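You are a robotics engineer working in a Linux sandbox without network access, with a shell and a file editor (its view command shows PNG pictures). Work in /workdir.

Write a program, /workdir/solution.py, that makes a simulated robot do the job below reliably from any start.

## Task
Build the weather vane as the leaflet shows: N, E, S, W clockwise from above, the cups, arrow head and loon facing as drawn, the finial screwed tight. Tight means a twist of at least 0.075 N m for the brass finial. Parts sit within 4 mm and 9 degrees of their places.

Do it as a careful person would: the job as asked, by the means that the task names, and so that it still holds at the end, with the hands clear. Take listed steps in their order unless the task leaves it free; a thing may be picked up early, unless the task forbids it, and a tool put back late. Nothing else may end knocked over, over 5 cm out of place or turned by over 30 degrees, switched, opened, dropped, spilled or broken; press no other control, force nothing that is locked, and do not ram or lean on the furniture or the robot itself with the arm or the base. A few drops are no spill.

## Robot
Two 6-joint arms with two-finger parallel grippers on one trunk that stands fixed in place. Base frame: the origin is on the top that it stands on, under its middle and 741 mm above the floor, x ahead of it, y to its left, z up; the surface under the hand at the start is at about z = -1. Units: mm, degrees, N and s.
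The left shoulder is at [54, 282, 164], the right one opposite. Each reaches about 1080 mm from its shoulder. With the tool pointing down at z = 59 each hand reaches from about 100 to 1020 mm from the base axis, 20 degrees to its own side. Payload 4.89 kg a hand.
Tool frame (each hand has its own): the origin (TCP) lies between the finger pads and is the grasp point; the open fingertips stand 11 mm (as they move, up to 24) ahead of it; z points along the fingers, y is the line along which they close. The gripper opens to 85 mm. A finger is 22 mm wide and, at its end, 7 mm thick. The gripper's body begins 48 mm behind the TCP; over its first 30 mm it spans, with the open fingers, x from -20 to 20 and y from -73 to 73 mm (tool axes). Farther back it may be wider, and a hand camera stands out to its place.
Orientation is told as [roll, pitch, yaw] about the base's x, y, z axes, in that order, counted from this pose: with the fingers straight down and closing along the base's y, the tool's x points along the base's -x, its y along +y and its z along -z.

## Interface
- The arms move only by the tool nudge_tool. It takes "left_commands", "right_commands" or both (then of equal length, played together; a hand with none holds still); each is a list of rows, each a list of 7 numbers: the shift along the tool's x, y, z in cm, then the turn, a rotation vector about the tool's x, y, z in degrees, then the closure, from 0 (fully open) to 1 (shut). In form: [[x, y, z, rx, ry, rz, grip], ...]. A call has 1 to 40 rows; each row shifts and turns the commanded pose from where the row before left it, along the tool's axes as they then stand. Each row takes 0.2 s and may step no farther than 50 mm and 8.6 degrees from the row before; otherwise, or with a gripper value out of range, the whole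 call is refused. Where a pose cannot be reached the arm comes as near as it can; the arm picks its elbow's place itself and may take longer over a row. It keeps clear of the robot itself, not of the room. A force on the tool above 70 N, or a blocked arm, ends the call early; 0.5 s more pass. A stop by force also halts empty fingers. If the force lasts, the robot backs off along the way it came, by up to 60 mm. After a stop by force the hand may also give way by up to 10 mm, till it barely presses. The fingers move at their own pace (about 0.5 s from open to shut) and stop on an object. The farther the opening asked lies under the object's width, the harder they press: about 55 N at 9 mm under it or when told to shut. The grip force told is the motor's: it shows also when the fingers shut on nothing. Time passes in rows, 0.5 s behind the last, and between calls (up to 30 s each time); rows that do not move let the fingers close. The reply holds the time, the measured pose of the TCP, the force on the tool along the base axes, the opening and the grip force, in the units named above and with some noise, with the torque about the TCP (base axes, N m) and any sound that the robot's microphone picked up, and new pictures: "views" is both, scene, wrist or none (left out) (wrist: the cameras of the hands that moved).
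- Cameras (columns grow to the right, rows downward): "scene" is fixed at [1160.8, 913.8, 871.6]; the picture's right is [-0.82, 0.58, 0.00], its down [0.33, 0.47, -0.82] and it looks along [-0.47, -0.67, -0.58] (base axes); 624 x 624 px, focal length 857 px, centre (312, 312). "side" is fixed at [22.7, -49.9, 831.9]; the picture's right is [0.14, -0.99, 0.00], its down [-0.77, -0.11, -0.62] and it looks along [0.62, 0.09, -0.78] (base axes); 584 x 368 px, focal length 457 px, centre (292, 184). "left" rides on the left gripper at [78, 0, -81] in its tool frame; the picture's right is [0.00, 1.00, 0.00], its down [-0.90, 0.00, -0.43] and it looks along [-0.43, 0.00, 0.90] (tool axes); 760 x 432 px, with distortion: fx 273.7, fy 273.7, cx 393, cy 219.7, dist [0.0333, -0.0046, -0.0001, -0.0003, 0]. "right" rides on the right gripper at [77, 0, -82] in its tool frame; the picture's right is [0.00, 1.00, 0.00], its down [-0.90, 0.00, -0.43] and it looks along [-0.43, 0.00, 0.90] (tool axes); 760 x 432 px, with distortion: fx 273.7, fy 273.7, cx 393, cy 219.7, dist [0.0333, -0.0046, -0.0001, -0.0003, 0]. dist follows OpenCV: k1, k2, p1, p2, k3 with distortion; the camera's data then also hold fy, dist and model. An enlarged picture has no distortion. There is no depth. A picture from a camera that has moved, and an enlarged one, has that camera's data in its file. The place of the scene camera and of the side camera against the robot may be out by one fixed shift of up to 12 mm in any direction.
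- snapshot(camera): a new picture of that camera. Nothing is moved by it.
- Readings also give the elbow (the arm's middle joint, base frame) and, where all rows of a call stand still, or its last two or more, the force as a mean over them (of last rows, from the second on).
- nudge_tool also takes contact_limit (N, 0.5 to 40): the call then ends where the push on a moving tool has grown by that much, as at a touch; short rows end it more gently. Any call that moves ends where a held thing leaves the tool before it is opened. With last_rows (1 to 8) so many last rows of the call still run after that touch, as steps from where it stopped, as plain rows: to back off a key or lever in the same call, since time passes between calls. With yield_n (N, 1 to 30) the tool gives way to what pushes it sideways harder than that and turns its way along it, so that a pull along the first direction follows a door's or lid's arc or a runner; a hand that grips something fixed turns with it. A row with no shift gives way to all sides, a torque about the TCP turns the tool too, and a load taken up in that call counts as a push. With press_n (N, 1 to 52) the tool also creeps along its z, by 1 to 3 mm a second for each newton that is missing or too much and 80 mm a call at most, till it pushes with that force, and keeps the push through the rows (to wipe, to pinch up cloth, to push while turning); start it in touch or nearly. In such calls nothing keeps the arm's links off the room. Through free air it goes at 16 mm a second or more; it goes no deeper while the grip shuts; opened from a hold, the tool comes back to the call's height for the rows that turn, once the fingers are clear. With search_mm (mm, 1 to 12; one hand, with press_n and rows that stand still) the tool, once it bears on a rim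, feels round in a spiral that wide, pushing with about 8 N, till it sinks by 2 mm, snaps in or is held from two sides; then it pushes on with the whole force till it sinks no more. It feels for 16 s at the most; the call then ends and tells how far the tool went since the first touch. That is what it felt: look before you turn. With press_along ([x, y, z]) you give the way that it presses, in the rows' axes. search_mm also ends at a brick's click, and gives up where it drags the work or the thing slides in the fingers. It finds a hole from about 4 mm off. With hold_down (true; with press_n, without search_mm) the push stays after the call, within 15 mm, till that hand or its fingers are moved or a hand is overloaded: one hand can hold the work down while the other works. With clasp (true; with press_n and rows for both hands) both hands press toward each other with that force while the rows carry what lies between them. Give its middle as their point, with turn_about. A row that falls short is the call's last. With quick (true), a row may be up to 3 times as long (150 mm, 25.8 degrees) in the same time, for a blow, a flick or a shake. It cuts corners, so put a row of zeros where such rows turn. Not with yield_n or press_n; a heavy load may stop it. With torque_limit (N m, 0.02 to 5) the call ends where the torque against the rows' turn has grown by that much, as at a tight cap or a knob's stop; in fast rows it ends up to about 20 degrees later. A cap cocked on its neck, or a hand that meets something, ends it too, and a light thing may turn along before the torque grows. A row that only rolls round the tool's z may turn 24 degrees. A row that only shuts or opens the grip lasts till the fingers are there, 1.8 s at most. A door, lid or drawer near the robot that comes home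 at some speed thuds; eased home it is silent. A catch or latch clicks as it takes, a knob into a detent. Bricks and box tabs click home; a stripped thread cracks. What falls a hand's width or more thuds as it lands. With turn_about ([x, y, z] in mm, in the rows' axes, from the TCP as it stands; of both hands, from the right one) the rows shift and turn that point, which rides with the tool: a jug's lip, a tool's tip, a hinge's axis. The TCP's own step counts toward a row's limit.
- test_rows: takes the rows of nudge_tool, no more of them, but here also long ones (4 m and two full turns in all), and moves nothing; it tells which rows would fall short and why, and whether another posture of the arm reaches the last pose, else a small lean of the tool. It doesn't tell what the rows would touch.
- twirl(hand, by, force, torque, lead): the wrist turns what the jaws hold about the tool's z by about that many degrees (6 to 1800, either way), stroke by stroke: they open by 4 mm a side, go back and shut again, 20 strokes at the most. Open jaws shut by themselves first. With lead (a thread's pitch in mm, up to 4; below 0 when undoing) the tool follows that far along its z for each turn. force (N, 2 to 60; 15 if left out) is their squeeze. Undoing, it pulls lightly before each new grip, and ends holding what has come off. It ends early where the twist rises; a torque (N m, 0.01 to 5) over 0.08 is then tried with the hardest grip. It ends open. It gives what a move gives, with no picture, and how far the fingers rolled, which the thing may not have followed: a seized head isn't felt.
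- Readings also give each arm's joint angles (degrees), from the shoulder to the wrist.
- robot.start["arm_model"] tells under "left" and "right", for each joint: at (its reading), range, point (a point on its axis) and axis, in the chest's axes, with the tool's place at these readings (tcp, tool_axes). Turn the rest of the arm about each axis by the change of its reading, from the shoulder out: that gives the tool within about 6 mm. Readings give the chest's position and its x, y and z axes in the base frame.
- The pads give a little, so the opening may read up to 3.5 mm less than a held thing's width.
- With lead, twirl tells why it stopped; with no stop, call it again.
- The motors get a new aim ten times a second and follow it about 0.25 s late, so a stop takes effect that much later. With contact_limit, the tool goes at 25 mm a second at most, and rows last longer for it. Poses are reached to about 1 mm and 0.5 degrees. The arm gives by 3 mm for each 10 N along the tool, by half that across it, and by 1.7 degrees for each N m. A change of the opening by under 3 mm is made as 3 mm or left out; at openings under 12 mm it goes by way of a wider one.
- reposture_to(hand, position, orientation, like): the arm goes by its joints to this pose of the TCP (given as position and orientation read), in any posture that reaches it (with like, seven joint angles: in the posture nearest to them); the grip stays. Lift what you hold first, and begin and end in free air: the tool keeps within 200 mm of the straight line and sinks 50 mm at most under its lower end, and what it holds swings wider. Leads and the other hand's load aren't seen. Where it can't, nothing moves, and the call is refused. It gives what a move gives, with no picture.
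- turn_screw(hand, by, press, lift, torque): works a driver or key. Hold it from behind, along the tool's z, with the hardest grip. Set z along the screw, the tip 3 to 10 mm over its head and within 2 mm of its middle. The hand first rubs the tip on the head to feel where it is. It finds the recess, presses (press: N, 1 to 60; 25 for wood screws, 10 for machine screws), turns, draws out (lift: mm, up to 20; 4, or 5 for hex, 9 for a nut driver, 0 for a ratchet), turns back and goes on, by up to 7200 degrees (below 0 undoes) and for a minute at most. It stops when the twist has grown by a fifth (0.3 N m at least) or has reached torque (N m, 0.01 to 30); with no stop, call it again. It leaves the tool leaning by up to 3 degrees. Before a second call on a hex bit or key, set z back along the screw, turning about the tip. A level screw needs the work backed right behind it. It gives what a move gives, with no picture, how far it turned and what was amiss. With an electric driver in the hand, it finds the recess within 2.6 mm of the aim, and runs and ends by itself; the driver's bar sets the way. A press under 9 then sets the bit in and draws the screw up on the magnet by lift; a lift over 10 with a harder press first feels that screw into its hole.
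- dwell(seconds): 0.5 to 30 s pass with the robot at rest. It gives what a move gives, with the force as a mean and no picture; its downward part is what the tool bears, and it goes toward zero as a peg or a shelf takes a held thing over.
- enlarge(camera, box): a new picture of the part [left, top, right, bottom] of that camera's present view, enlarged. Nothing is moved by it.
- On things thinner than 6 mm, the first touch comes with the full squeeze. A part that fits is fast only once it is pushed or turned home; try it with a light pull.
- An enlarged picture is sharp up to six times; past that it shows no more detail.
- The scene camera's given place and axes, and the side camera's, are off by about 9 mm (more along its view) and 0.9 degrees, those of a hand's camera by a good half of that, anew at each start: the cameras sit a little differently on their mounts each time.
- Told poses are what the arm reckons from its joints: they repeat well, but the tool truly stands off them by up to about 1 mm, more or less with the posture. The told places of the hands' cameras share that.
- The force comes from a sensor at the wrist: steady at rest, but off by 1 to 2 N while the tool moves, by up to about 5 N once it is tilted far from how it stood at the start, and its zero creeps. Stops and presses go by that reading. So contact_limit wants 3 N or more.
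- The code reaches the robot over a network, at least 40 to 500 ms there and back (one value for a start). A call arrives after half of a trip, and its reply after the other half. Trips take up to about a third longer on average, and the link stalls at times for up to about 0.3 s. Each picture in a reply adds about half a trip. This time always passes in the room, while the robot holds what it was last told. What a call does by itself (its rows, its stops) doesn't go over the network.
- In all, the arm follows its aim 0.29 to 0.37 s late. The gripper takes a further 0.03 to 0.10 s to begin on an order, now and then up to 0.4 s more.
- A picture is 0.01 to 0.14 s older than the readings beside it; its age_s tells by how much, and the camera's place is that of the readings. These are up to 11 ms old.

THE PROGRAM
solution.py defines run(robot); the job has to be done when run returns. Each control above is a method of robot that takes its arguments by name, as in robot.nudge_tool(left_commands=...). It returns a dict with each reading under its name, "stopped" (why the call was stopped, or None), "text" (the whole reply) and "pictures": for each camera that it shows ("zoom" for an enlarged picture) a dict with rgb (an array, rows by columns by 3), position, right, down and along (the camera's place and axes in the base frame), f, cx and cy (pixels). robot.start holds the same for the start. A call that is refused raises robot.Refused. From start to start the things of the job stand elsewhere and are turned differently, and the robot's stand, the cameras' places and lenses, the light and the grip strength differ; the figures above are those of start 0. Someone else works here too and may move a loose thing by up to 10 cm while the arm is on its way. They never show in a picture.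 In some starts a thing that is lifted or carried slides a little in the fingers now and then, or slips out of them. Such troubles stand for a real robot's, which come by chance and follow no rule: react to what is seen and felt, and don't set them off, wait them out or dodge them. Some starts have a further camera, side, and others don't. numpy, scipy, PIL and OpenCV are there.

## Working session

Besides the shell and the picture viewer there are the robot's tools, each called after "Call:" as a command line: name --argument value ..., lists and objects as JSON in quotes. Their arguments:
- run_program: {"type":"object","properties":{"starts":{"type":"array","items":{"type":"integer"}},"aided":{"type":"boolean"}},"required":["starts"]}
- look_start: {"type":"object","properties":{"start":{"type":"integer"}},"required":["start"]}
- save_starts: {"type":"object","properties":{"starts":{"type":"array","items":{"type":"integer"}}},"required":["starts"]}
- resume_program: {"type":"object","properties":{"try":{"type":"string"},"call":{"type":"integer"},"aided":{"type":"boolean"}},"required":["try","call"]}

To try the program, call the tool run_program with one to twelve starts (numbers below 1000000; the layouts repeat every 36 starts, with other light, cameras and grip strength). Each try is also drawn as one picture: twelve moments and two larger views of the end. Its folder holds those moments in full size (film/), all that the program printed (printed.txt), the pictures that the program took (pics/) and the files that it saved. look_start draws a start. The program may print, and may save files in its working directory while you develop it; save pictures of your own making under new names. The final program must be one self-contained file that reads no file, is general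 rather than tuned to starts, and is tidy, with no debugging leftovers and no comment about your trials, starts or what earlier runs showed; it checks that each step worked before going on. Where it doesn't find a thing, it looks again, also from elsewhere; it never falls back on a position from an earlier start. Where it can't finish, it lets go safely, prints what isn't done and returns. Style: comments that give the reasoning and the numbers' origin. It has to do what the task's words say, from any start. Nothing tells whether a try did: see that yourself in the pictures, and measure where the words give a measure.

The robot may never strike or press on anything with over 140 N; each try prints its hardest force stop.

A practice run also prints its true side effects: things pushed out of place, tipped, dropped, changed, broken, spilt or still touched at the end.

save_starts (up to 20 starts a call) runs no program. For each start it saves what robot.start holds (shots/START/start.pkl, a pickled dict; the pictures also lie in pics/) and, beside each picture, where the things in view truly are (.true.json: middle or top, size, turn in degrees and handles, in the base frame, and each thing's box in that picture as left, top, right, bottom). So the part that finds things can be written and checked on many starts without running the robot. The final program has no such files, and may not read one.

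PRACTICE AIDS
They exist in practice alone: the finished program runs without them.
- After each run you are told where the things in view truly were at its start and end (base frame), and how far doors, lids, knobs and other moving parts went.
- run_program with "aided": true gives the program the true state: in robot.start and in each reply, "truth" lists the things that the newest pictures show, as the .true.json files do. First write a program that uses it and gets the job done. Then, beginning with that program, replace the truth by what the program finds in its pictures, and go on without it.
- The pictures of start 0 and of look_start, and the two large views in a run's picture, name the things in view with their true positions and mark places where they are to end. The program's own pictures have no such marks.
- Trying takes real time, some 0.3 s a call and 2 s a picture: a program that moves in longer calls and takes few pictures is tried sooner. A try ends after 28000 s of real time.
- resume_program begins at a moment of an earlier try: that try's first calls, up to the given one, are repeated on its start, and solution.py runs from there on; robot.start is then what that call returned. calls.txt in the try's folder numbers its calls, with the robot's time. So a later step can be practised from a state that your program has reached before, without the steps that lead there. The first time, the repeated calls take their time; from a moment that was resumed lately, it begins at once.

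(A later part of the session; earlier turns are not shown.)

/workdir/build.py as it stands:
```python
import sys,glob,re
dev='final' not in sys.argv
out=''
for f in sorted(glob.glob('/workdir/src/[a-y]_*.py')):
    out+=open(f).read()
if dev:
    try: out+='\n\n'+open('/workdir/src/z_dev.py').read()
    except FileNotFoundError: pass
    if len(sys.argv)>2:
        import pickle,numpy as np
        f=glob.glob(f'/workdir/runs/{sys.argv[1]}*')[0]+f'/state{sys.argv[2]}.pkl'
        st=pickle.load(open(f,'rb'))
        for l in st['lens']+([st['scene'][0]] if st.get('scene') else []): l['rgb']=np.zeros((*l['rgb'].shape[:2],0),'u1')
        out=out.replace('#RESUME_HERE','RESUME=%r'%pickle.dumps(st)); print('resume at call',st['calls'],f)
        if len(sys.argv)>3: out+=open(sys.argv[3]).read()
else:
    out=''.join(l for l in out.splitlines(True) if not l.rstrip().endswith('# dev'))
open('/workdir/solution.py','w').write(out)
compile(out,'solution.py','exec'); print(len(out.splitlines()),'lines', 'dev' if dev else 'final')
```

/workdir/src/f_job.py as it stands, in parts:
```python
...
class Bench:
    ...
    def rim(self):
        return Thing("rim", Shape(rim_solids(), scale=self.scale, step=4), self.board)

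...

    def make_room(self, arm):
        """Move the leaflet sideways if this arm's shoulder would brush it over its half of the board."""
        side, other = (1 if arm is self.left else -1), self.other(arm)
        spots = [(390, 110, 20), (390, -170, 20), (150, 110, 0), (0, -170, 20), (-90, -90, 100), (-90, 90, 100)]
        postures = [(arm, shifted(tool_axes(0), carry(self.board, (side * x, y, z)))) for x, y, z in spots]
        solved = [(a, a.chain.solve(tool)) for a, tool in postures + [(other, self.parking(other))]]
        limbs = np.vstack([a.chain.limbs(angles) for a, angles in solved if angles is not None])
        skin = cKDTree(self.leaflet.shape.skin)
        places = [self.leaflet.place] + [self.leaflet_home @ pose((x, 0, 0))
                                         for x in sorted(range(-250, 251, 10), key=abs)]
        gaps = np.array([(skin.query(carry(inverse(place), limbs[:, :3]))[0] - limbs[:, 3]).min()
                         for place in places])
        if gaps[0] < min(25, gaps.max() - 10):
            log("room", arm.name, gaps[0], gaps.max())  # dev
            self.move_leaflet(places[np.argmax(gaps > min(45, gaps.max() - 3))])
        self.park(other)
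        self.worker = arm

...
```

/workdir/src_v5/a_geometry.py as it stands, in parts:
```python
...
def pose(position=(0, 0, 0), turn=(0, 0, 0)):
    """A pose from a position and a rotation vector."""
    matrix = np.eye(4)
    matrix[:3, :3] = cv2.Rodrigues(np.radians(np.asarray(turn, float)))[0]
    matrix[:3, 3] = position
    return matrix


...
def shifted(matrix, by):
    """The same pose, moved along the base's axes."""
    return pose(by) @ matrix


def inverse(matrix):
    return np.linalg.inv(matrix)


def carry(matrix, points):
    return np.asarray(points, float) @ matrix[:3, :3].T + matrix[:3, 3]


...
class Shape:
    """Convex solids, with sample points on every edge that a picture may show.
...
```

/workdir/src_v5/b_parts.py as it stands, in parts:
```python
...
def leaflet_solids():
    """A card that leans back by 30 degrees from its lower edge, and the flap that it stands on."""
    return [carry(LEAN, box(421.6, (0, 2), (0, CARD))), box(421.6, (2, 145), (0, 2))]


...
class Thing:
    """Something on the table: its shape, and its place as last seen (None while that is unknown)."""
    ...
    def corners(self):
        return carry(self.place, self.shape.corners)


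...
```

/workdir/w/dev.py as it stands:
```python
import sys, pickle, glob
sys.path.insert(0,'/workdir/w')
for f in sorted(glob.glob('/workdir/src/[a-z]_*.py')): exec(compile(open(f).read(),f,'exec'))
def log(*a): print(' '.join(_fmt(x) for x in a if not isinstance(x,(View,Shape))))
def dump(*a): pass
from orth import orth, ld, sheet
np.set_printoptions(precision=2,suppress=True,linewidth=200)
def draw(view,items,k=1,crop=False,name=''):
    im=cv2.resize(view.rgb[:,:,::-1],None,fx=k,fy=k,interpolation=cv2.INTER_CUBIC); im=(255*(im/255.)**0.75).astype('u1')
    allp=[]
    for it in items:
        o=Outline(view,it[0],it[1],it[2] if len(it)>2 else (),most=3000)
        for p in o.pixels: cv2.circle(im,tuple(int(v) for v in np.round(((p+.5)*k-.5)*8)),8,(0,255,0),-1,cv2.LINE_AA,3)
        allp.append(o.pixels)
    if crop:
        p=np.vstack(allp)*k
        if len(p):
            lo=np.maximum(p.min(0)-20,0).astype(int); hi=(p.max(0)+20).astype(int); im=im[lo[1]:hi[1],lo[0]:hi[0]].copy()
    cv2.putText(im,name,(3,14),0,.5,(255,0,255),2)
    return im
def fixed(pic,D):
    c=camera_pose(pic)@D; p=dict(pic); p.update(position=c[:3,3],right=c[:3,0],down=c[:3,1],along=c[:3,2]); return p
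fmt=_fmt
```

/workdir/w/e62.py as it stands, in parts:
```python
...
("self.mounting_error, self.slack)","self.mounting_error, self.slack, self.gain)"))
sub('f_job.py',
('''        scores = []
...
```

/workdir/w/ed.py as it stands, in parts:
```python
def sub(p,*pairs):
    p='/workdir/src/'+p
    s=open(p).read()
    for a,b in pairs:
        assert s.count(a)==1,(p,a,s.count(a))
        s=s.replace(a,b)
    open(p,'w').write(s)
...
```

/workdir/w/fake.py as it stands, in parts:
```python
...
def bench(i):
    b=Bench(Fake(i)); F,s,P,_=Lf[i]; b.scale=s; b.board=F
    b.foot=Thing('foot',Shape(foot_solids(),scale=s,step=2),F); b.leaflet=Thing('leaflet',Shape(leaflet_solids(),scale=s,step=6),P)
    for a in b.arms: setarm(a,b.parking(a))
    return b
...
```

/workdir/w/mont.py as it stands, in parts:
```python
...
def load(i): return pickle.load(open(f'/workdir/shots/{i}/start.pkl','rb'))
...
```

View /workdir/w/o.png

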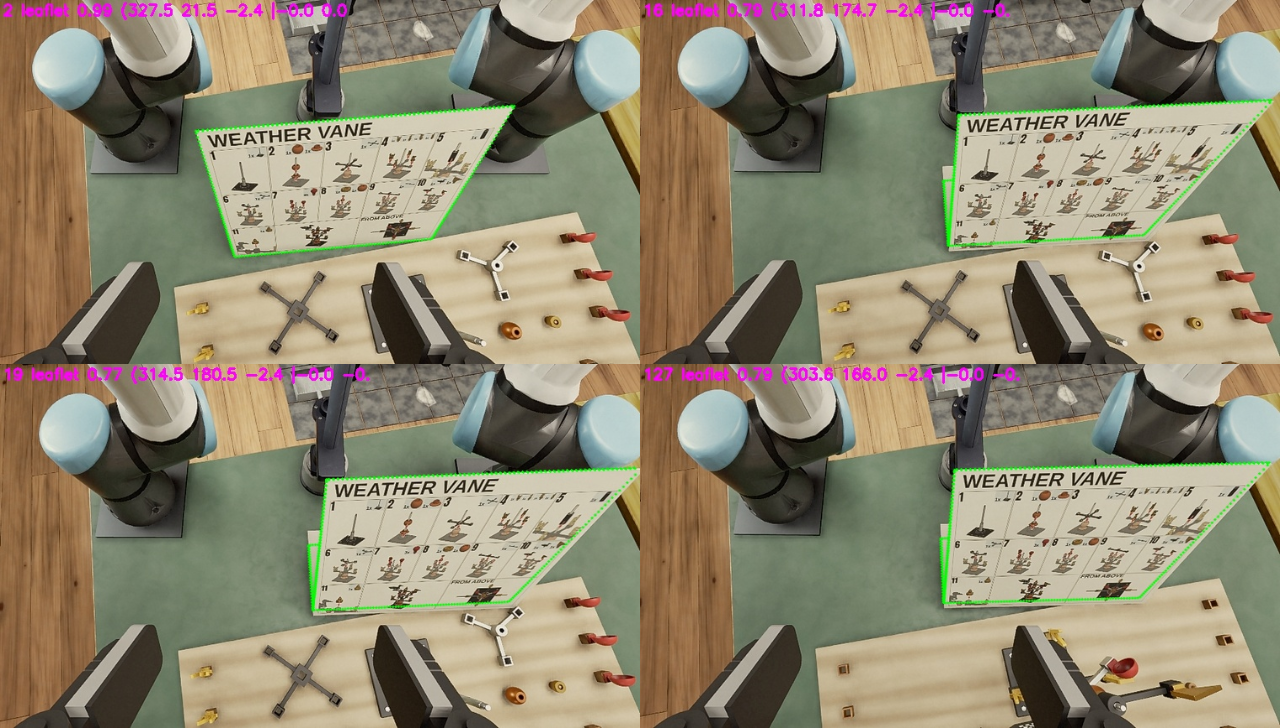

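```bash
cd /workdir/w && cat t20.py | head -30; cat fake.py; grep -n "leaflet" sim.py | head -20; cat ed.py
```

```text
from dev import *
import re
def getview(d,n):
    v,p=pickle.load(open(f'{d}/v{n:03d}.pkl','rb')); V=View.__new__(View); V.gain=1.0; V.__dict__.update(v); V._edges={}; return V,p
if __name__=='__main__':
  for run in sys.argv[1:]:
    d=glob.glob(f'/workdir/runs/{run}*')[0]; st=pickle.load(open(sorted(glob.glob(d+'/state*.pkl'))[0],'rb')); s=st['scale']
    D={x.name:x for x in designs()}
    for l in open(d+'/log.txt'):
        m=re.match(r'plan (.*) (left|right) tilts.*pinch (.*)',l)
        if m: name,side,pinch=m[1],m[2],eval(m[3])
        m=re.match(r'  held (\S+) .*\) (\S+) #(\d+)',l)
        if m:
            V,p=getview(d,int(m[3])); place=p[-1]; tool=V.told@inverse(st['mount'][side=='left']); sh=Shape(D[name].solids,D[name].rims,s)
            frame=tool@pose(pinch); sights=[(V,[(fingers_shape(round(float(m[2]))),tool)])]; out=[]
            for shifts,turns in (([0],(0,8,-8)),((0,8,-8),(0,12,-12,24,-24))):
                starts=[frame@pose((x,0,z),(0,t,0))@inverse(frame)@place for x,z,t in product(shifts,shifts,turns)]
                sl,b=best_fit(sights,sh,starts,(4,1,4,1.5,8,3),narrowing(6),frame); out.append('%.2f '%b+fmt(inverse(frame)@sl@inverse(place)@frame))
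            print('%-10s'%name,m[1],*out,m[3])
from dev import *
class Fake:
    def __init__(s,i): s.start=pickle.load(open(f'/workdir/shots/{i}/start.pkl','rb'))
def setarm(arm,tool):
    arm.tool=tool; arm.angles=arm.chain.solve(tool); assert arm.angles is not None
Lf=pickle.load(open('/workdir/w/leaf36.pkl','rb'))
def bench(i):
    b=Bench(Fake(i)); F,s,P,_=Lf[i]; b.scale=s; b.board=F
    b.foot=Thing('foot',Shape(foot_solids(),scale=s,step=2),F); b.leaflet=Thing('leaflet',Shape(leaflet_solids(),scale=s,step=6),P)
    for a in b.arms: setarm(a,b.parking(a))
    return b
def terms(room,tool):
    a=room.arm.chain.solve(tool)
    if a is None: return None
    L=room.arm.chain.limbs(a); c,r=L[:,:3],L[:,3]
    return round((room.tree.query(c)[0]-r).min()), round(((cdist(c,room.other[:,:3])-room.other[:,3]).min(1)-r).min())
def load(run,n):
    st=pickle.load(open(glob.glob(f'/workdir/runs/{run}*')[0]+f'/state{n}.pkl','rb'))
    j=Job(Fake(int(run.split('start')[1])%36)); restore(j,st)
    for a,(m,o,t) in zip(j.arms,st['arms']): setarm(a,t); a.gap=o
    return j
def simstate(tag,n):
    st=pickle.load(open(f'/tmp/sim/{tag}/state{n}.pkl','rb'))
    j=Job(Fake(int(tag.split('_')[0]))); restore(j,st)
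    for a,(m,o,t),g in zip(j.arms,st['arms'],st['gaps']): setarm(a,t); a.gap=g; a.reaches=lambda p:True
    return j
12:COL={'hole':(12,8,8),'foot':(70,70,75),'leaflet':(225,225,215),'stand':(120,85,50),'skirt':(190,95,55),'large ball':(190,95,55),'small ball':(190,95,55),'cup':(190,95,55),
54:        s.foot=T('foot',Shape(foot_solids(),scale=sc,step=2),F); s.leaf=T('leaflet',Shape(leaflet_solids(),step=6),P)
222:        if distance(s.leaf.place,s.home)[0]>40: bad.append('leaflet')
226:    job.scale=sim.sc; job.board=sim.F; job.foot=Thing('foot',sim.foot.shape,sim.F,4); job.leaflet=Thing('leaflet',sim.leaf.shape,sim.home); job.leaflet_home=sim.home
256:        bad=[b for b in bad if b!='leaflet']
def sub(p,*pairs):
    p='/workdir/src/'+p
    s=open(p).read()
    for a,b in pairs:
        assert s.count(a)==1,(p,a,s.count(a))
        s=s.replace(a,b)
    open(p,'w').write(s)
def cut(p,a,b,new):
    p='/workdir/src/'+p
    s=open(p).read(); assert s.count(a)==1,(a,s.count(a))
    i=s.index(a); j=s.index(b,i) if b else len(s)
    open(p,'w').write(s[:i]+new+s[j:])
```

```bash
cd /workdir && for d in runs/027_* runs/031_*; do echo "$d $(grep -c '^card' $d/log.txt) rooms $(grep -c '^room' $d/log.txt) :" $(grep '^leaflet' $d/log.txt | awk '{printf "%s %s,%s,%s  ", $2,$3,$4,$8}' | cut -c1-220); done
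```

```text
runs/027_start212 2 rooms 2 : 0.96 (303.9,144.3,91.4) 0.96 (303.0,148.2,90.8) 0.98 (303.9,-51.0,90.5) 0.96 (301.3,148.3,90.4)
runs/027_start213 2 rooms 2 : 0.99 (304.2,54.6,87.2) 0.99 (296.6,53.0,87.5) 0.99 (290.8,-67.5,87.5) 0.99 (298.8,63.8,87.7)
runs/027_start214 2 rooms 2 : 0.97 (289.4,124.6,89.0) 0.97 (291.6,130.6,89.1) 0.98 (288.7,-50.3,88.3) 0.97 (291.2,132.2,89.1)
runs/027_start215 2 rooms 1 : 0.94 (284.9,34.3,90.3) 0.95 (285.3,41.1,90.6) 0.97 (284.8,71.0,90.2) 0.95 (285.4,41.9,90.8)
runs/027_start216 2 rooms 2 : 0.99 (308.7,103.0,95.5) 0.99 (298.5,113.0,95.3) 0.99 (311.8,-35.2,95.8) 0.99 (298.0,115.0,95.4)
runs/027_start217 3 rooms 2 : 0.98 (290.0,97.8,95.0) 0.98 (293.7,105.7,94.9) 0.98 (304.5,-24.2,94.6) 0.96 (291.0,126.8,95.2) 0.98 (293.8,106.2,95.1)
runs/027_start218 0 rooms 0 : 0.99 (283.5,2.6,72.3) 0.99 (284.7,-1.4,72.8)
runs/027_start219 2 rooms 2 : 0.99 (292.8,78.8,94.8) 0.99 (288.1,79.8,94.3) 0.99 (295.1,-38.0,94.6) 0.99 (287.0,89.1,94.1)
runs/027_start220 4 rooms 3 : 0.98 (283.7,32.8,92.0) 0.98 (276.1,28.9,92.1) 0.98 (272.2,98.5,92.1) 0.98 (277.3,-41.3,92.3) 0.98 (271.7,98.9,92.1) 0.98 (274.7,29.0,92.1)
runs/027_start221 2 rooms 2 : 0.99 (292.6,118.9,91.3) 0.99 (289.1,115.5,91.3) 0.99 (291.0,-34.9,91.2) 0.99 (289.5,112.3,90.8)
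runs/027_start222 2 rooms 2 : 0.98 (280.2,120.1,100.0) 0.98 (282.8,123.5,99.8) 0.99 (306.6,-13.6,99.3) 0.96 (281.7,134.0,99.6)
runs/027_start223 3 rooms 2 : 0.96 (284.3,119.4,98.1) 0.97 (281.7,119.3,98.2) 0.99 (303.4,-20.7,98.0) 0.95 (277.8,140.3,98.1) 0.96 (281.3,119.0,98.1)
runs/031_start224 2 rooms 2 : 0.99 (294.3,69.7,90.9) 0.99 (288.2,64.3,91.5) 0.99 (290.2,-56.5,91.4) 0.99 (288.1,63.7,91.4)
runs/031_start225 2 rooms 2 : 0.98 (320.1,59.3,87.9) 0.99 (321.1,63.7,87.7) 0.99 (314.8,-54.5,88.0) 0.99 (318.4,64.6,87.5)
runs/031_start226 2 rooms 2 : 0.96 (319.8,28.2,79.8) 0.96 (320.5,35.3,79.6) 0.96 (299.6,-64.8,79.2) 0.96 (319.7,45.4,79.5)
runs/031_start227 4 rooms 3 : 0.97 (284.2,17.0,81.5) 0.98 (293.3,16.3,81.3) 0.98 (295.6,47.4,81.4) 0.97 (278.7,-63.4,81.2) 0.98 (293.2,47.6,81.1) 0.98 (291.4,15.5,80.9)
runs/031_start228 2 rooms 2 : 0.97 (282.4,122.8,95.1) 0.96 (279.0,121.0,95.1) 0.99 (291.5,-28.7,95.1) 0.96 (278.3,121.1,94.9)
runs/031_start229 2 rooms 2 : 0.96 (294.8,89.3,91.1) 0.97 (289.9,84.3,90.4) 0.97 (289.0,-57.3,90.3) 0.97 (288.3,84.7,90.2)
runs/031_start230 2 rooms 2 : 0.99 (287.5,102.8,90.7) 0.99 (277.1,105.6,90.4) 0.99 (279.5,-38.0,89.8) 0.99 (275.8,106.5,90.4)
runs/031_start231 10 rooms 3 : 0.99 (330.2,14.6,94.9) 0.99 (327.5,21.5,95.0) 0.79 (311.8,174.7,93.4) 0.79 (308.9,172.4,92.4) 0.78 (316.1,181.0,92.6) 0.77 (314.5,180.5,92.4) 0.99 (329.6,-18.0,94.8) 0.79 (312.2,174.2,93.7) 0.79 (306.1,168.8,92.3
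runs/031_start232 4 rooms 3 : 0.98 (297.5,72.6,97.9) 0.99 (296.1,73.5,97.4) 0.96 (285.8,142.2,97.2) 0.99 (306.6,-16.8,97.6) 0.97 (285.1,143.1,97.2) 0.99 (295.0,73.5,97.3)
runs/031_start233 4 rooms 3 : 0.99 (298.6,-16.6,85.2) 0.99 (293.7,-14.4,85.3) 0.99 (297.9,45.4,85.4) 0.99 (287.5,-82.8,85.6) 0.99 (298.2,47.0,85.5) 0.99 (294.1,-15.7,85.1)
runs/031_start234 3 rooms 2 : 0.99 (291.6,33.9,84.3) 0.99 (291.5,36.3,84.1) 0.99 (281.2,-63.3,84.0) 0.99 (293.4,68.0,84.5) 0.99 (291.6,37.2,84.5)
runs/031_start235 2 rooms 2 : 0.99 (300.3,120.2,95.8) 0.99 (297.3,117.8,96.2) 0.99 (311.3,-22.6,95.7) 0.99 (298.0,116.9,95.8)
```

```bash
cd /workdir && cp -r src src_v6 && cd w && cat > e63.py <<'E'
from ed import *
sub('f_job.py',
('''        places = [self.leaflet.place] + [self.leaflet_home @ pose((x, 0, 0))
                                         for x in sorted(range(-250, 251, 10), key=abs)]
''','''        places = [self.leaflet.place] + [self.behind_board(self.leaflet_home @ pose((x, 0, 0)))
                                         for x in sorted(range(-250, 251, 10), key=abs)]
'''),
('''    def make_room(self, arm):
''','''    def behind_board(self, place):
        """A place for the leaflet, set back where its lower edge would come within 8 mm of the board."""
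        gap = carry(inverse(self.board) @ place, self.leaflet.shape.corners).min(0) - self.rim.shape.corners.max(0)
        return shifted(place, max(8 - gap[1], 0) * self.board[:3, 1])

    def make_room(self, arm):
'''))
E
python3 e63.py && cd .. && python3 build.py && cd w && cat dev.py | head -20 && cat > t70.py <<'E'
from fake import *
for i in range(36):
    b=bench(i); b.leaflet=Thing('leaflet',Shape(leaflet_solids(),step=6),b.leaflet.place); b.leaflet_home=b.leaflet.place; out=[]
    def gap(place): return (carry(inverse(b.board) @ place, b.leaflet.shape.corners).min(0) - b.rim.shape.corners.max(0))[1]
    def mv(goal):
        b.leaflet.place=goal; c=carry(goal,b.leaflet.shape.corners); out.append('(%.0f %.0f gap %.0f back %.0f)'%(*goal[:2,3],gap(goal),c[c[:,2]<10,0].min()))
    b.move_leaflet=mv; b.park=lambda a:None
    mv(b.leaflet.place)
    for a in (b.right,b.left,b.right): b.make_room(a)
    print(i,*out)
E
python3 t70.py 2>&1 | grep -v '^room'
```

```text
2188 lines dev
import sys, pickle, glob
sys.path.insert(0,'/workdir/w')
for f in sorted(glob.glob('/workdir/src/[a-z]_*.py')): exec(compile(open(f).read(),f,'exec'))
def log(*a): print(' '.join(_fmt(x) for x in a if not isinstance(x,(View,Shape))))
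def dump(*a): pass
from orth import orth, ld, sheet
np.set_printoptions(precision=2,suppress=True,linewidth=200)
def draw(view,items,k=1,crop=False,name=''):
    im=cv2.resize(view.rgb[:,:,::-1],None,fx=k,fy=k,interpolation=cv2.INTER_CUBIC); im=(255*(im/255.)**0.75).astype('u1')
    allp=[]
    for it in items:
        o=Outline(view,it[0],it[1],it[2] if len(it)>2 else (),most=3000)
        for p in o.pixels: cv2.circle(im,tuple(int(v) for v in np.round(((p+.5)*k-.5)*8)),8,(0,255,0),-1,cv2.LINE_AA,3)
        allp.append(o.pixels)
    if crop:
        p=np.vstack(allp)*k
        if len(p):
            lo=np.maximum(p.min(0)-20,0).astype(int); hi=(p.max(0)+20).astype(int); im=im[lo[1]:hi[1],lo[0]:hi[0]].copy()
    cv2.putText(im,name,(3,14),0,.5,(255,0,255),2)
    return im
0 (300 121 gap 73 back 141) (311 -39 gap 71 back 152) (300 121 gap 73 back 141)
1 (290 104 gap 66 back 129) (300 -25 gap 74 back 139) (288 124 gap 65 back 127)
2 (282 2 gap 49 back 81)
3 (201 62 gap 116 back 8) (176 -34 gap 139 back -17) (201 62 gap 116 back 8)
4 (274 29 gap 60 back 124) (272 99 gap 53 back 122) (276 -41 gap 66 back 126) (272 99 gap 53 back 122)
5 (293 124 gap 42 back 141) (297 -36 gap 51 back 146) (293 124 gap 42 back 141)
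6 (279 117 gap 71 back 102) (302 -21 gap 68 back 125) (278 127 gap 71 back 101)
7 (283 123 gap 58 back 108) (305 -15 gap 63 back 129) (282 133 gap 58 back 106)
8 (283 70 gap 57 back 124) (292 -59 gap 37 back 133) (283 70 gap 57 back 124)
9 (319 61 gap 59 back 165) (314 -49 gap 58 back 160) (319 61 gap 59 back 165)
10 (294 47 gap 66 back 101) (264 -69 gap 94 back 71) (294 47 gap 66 back 101)
11 (296 8 gap 47 back 118) (303 48 gap 40 back 125) (283 -71 gap 60 back 105) (303 48 gap 40 back 125)
12 (266 119 gap 59 back 100) (282 -30 gap 75 back 116) (266 119 gap 59 back 100)
13 (287 83 gap 58 back 138) (289 -47 gap 46 back 141) (287 83 gap 58 back 138)
14 (279 114 gap 62 back 127) (285 -46 gap 75 back 133) (279 114 gap 62 back 127)
15 (305 58 gap 3 back 153) (290 116 gap 8 back 138) (307 -22 gap 14 back 155) (290 116 gap 8 back 138)
16 (290 145 gap 56 back 111) (318 -22 gap 54 back 140) (290 145 gap 56 back 111)
17 (289 -17 gap 82 back 125) (295 53 gap 83 back 132) (283 -77 gap 81 back 120) (295 53 gap 83 back 132)
18 (292 37 gap 59 back 123) (280 -63 gap 71 back 111) (296 66 gap 55 back 127)
19 (300 122 gap 54 back 125) (321 -16 gap 50 back 146) (298 132 gap 54 back 123)
20 (307 3 gap 58 back 143) (311 43 gap 59 back 147) (301 -67 gap 58 back 137) (311 43 gap 59 back 147)
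21 (332 117 gap 52 back 150) (292 -89 gap 52 back 110) (332 117 gap 52 back 150)
22 (301 18 gap 48 back 125) (285 -81 gap 59 back 109) (304 38 gap 46 back 128)
23 (293 80 gap 74 back 140) (297 -50 gap 73 back 145) (293 80 gap 74 back 140)
24 (306 -23 gap 56 back 144) (316 96 gap 31 back 154) (304 -43 gap 60 back 142) (316 96 gap 31 back 154)
25 (275 63 gap 74 back 101) (266 122 gap 73 back 92) (287 -16 gap 75 back 112) (266 122 gap 73 back 92)
26 (319 7 gap 44 back 134) (302 -71 gap 50 back 117) (323 26 gap 42 back 138)
27 (302 77 gap 52 back 146) (309 -63 gap 27 back 153) (302 77 gap 52 back 146)
28 (282 117 gap 53 back 109) (302 -21 gap 43 back 129) (282 117 gap 53 back 109)
29 (324 95 gap 51 back 173) (320 -34 gap 59 back 169) (324 95 gap 51 back 173)
30 (285 -2 gap 67 back 101) (269 -80 gap 69 back 86) (289 18 gap 66 back 105)
31 (308 99 gap 56 back 135) (327 -29 gap 60 back 153) (308 99 gap 56 back 135)
32 (303 169 gap 75 back 158) (304 -61 gap 59 back 158) (303 169 gap 75 back 158)
33 (277 90 gap 77 back 125) (282 -60 gap 91 back 130) (277 90 gap 77 back 125)
34 (275 140 gap 72 back 109) (252 -79 gap 91 back 85) (275 140 gap 72 back 109)
35 (289 50 gap 65 back 127) (296 -40 gap 71 back 135) (287 80 gap 64 back 125)
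```

```bash
cd /workdir; ls shots/0 shots/0/pics; python3 -c "
import json
d=json.load(open('shots/0/pics/000_scene.true.json'))
print(json.dumps(d)[:1800])"
```

```text
shots/0:
pics
start.pkl

shots/0/pics:
000_left.json
000_left.png
000_left.true.json
000_right.json
000_right.png
000_right.true.json
000_scene.json
000_scene.png
000_scene.true.json
000_side.json
000_side.png
000_side.true.json
{"time_s": 0.0, "things": [{"name": "weather vane foot", "centre": [504.0, 61.0, 118.0], "size": [123.0, 123.0, 220.0], "yaw": 93.0, "tilt": 0, "foot_top_z": [8.0, 228.0], "box": [274, 244, 380, 396]}, {"name": "copper rain skirt", "centre": [660.0, -205.0, 17.0], "size": [53.0, 53.0, 19.0], "yaw": 93.0, "tilt": 0, "foot_top_z": [8.0, 27.0], "box": [147, 303, 178, 325]}, {"name": "large copper ball", "centre": [656.0, -120.0, 26.0], "size": [45.0, 45.0, 36.0], "yaw": 93.0, "tilt": 0, "foot_top_z": [8.0, 44.0], "box": [174, 317, 202, 345]}, {"name": "compass cross", "centre": [476.0, -129.0, 15.0], "size": [168.0, 168.0, 13.0], "yaw": 138.0, "tilt": 0, "foot_top_z": [8.0, 21.0], "box": [227, 271, 323, 330]}, {"name": "mast sleeve", "centre": [589.0, -190.0, 32.0], "size": [21.0, 21.0, 47.0], "yaw": 93.0, "tilt": 0, "foot_top_z": [8.0, 55.0], "box": [195, 281, 209, 310]}, {"name": "cup rotor", "centre": [454.0, 257.0, 18.0], "size": [121.0, 105.0, 21.0], "yaw": 93.0, "tilt": 0, "foot_top_z": [8.0, 29.0], "box": [403, 380, 484, 436]}, {"name": "small copper ball", "centre": [560.0, 253.0, 20.0], "size": [30.0, 30.0, 25.0], "yaw": 93.0, "tilt": 0, "foot_top_z": [8.0, 32.0], "box": [365, 428, 387, 449]}, {"name": "brass thrust ring", "centre": [555.0, 338.0, 19.0], "size": [21.0, 21.0, 8.0], "yaw": 93.0, "tilt": 0, "foot_top_z": [15.0, 23.0], "box": [410, 466, 426, 481]}, {"name": "vane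 bar", "centre": [655.0, 69.0, 18.0], "size": [187.0, 23.0, 21.0], "yaw": 93.0, "tilt": 0, "foot_top_z": [8.0, 29.0], "box": [211, 362, 292, 436]}, {"name": "north letter", "centre": [524.0, -302.0, 34.0], "size": [28.0, 15.0, 50.0], "yaw": 93.0, "tilt": 0, "foot_top_z": [9.0, 59.0], "box": [197, 241, 208, 265]}, {"name": "east letter", "centre": [675.0, -294.0, 34.0], "size": [28.0, 15.0, 50.
```

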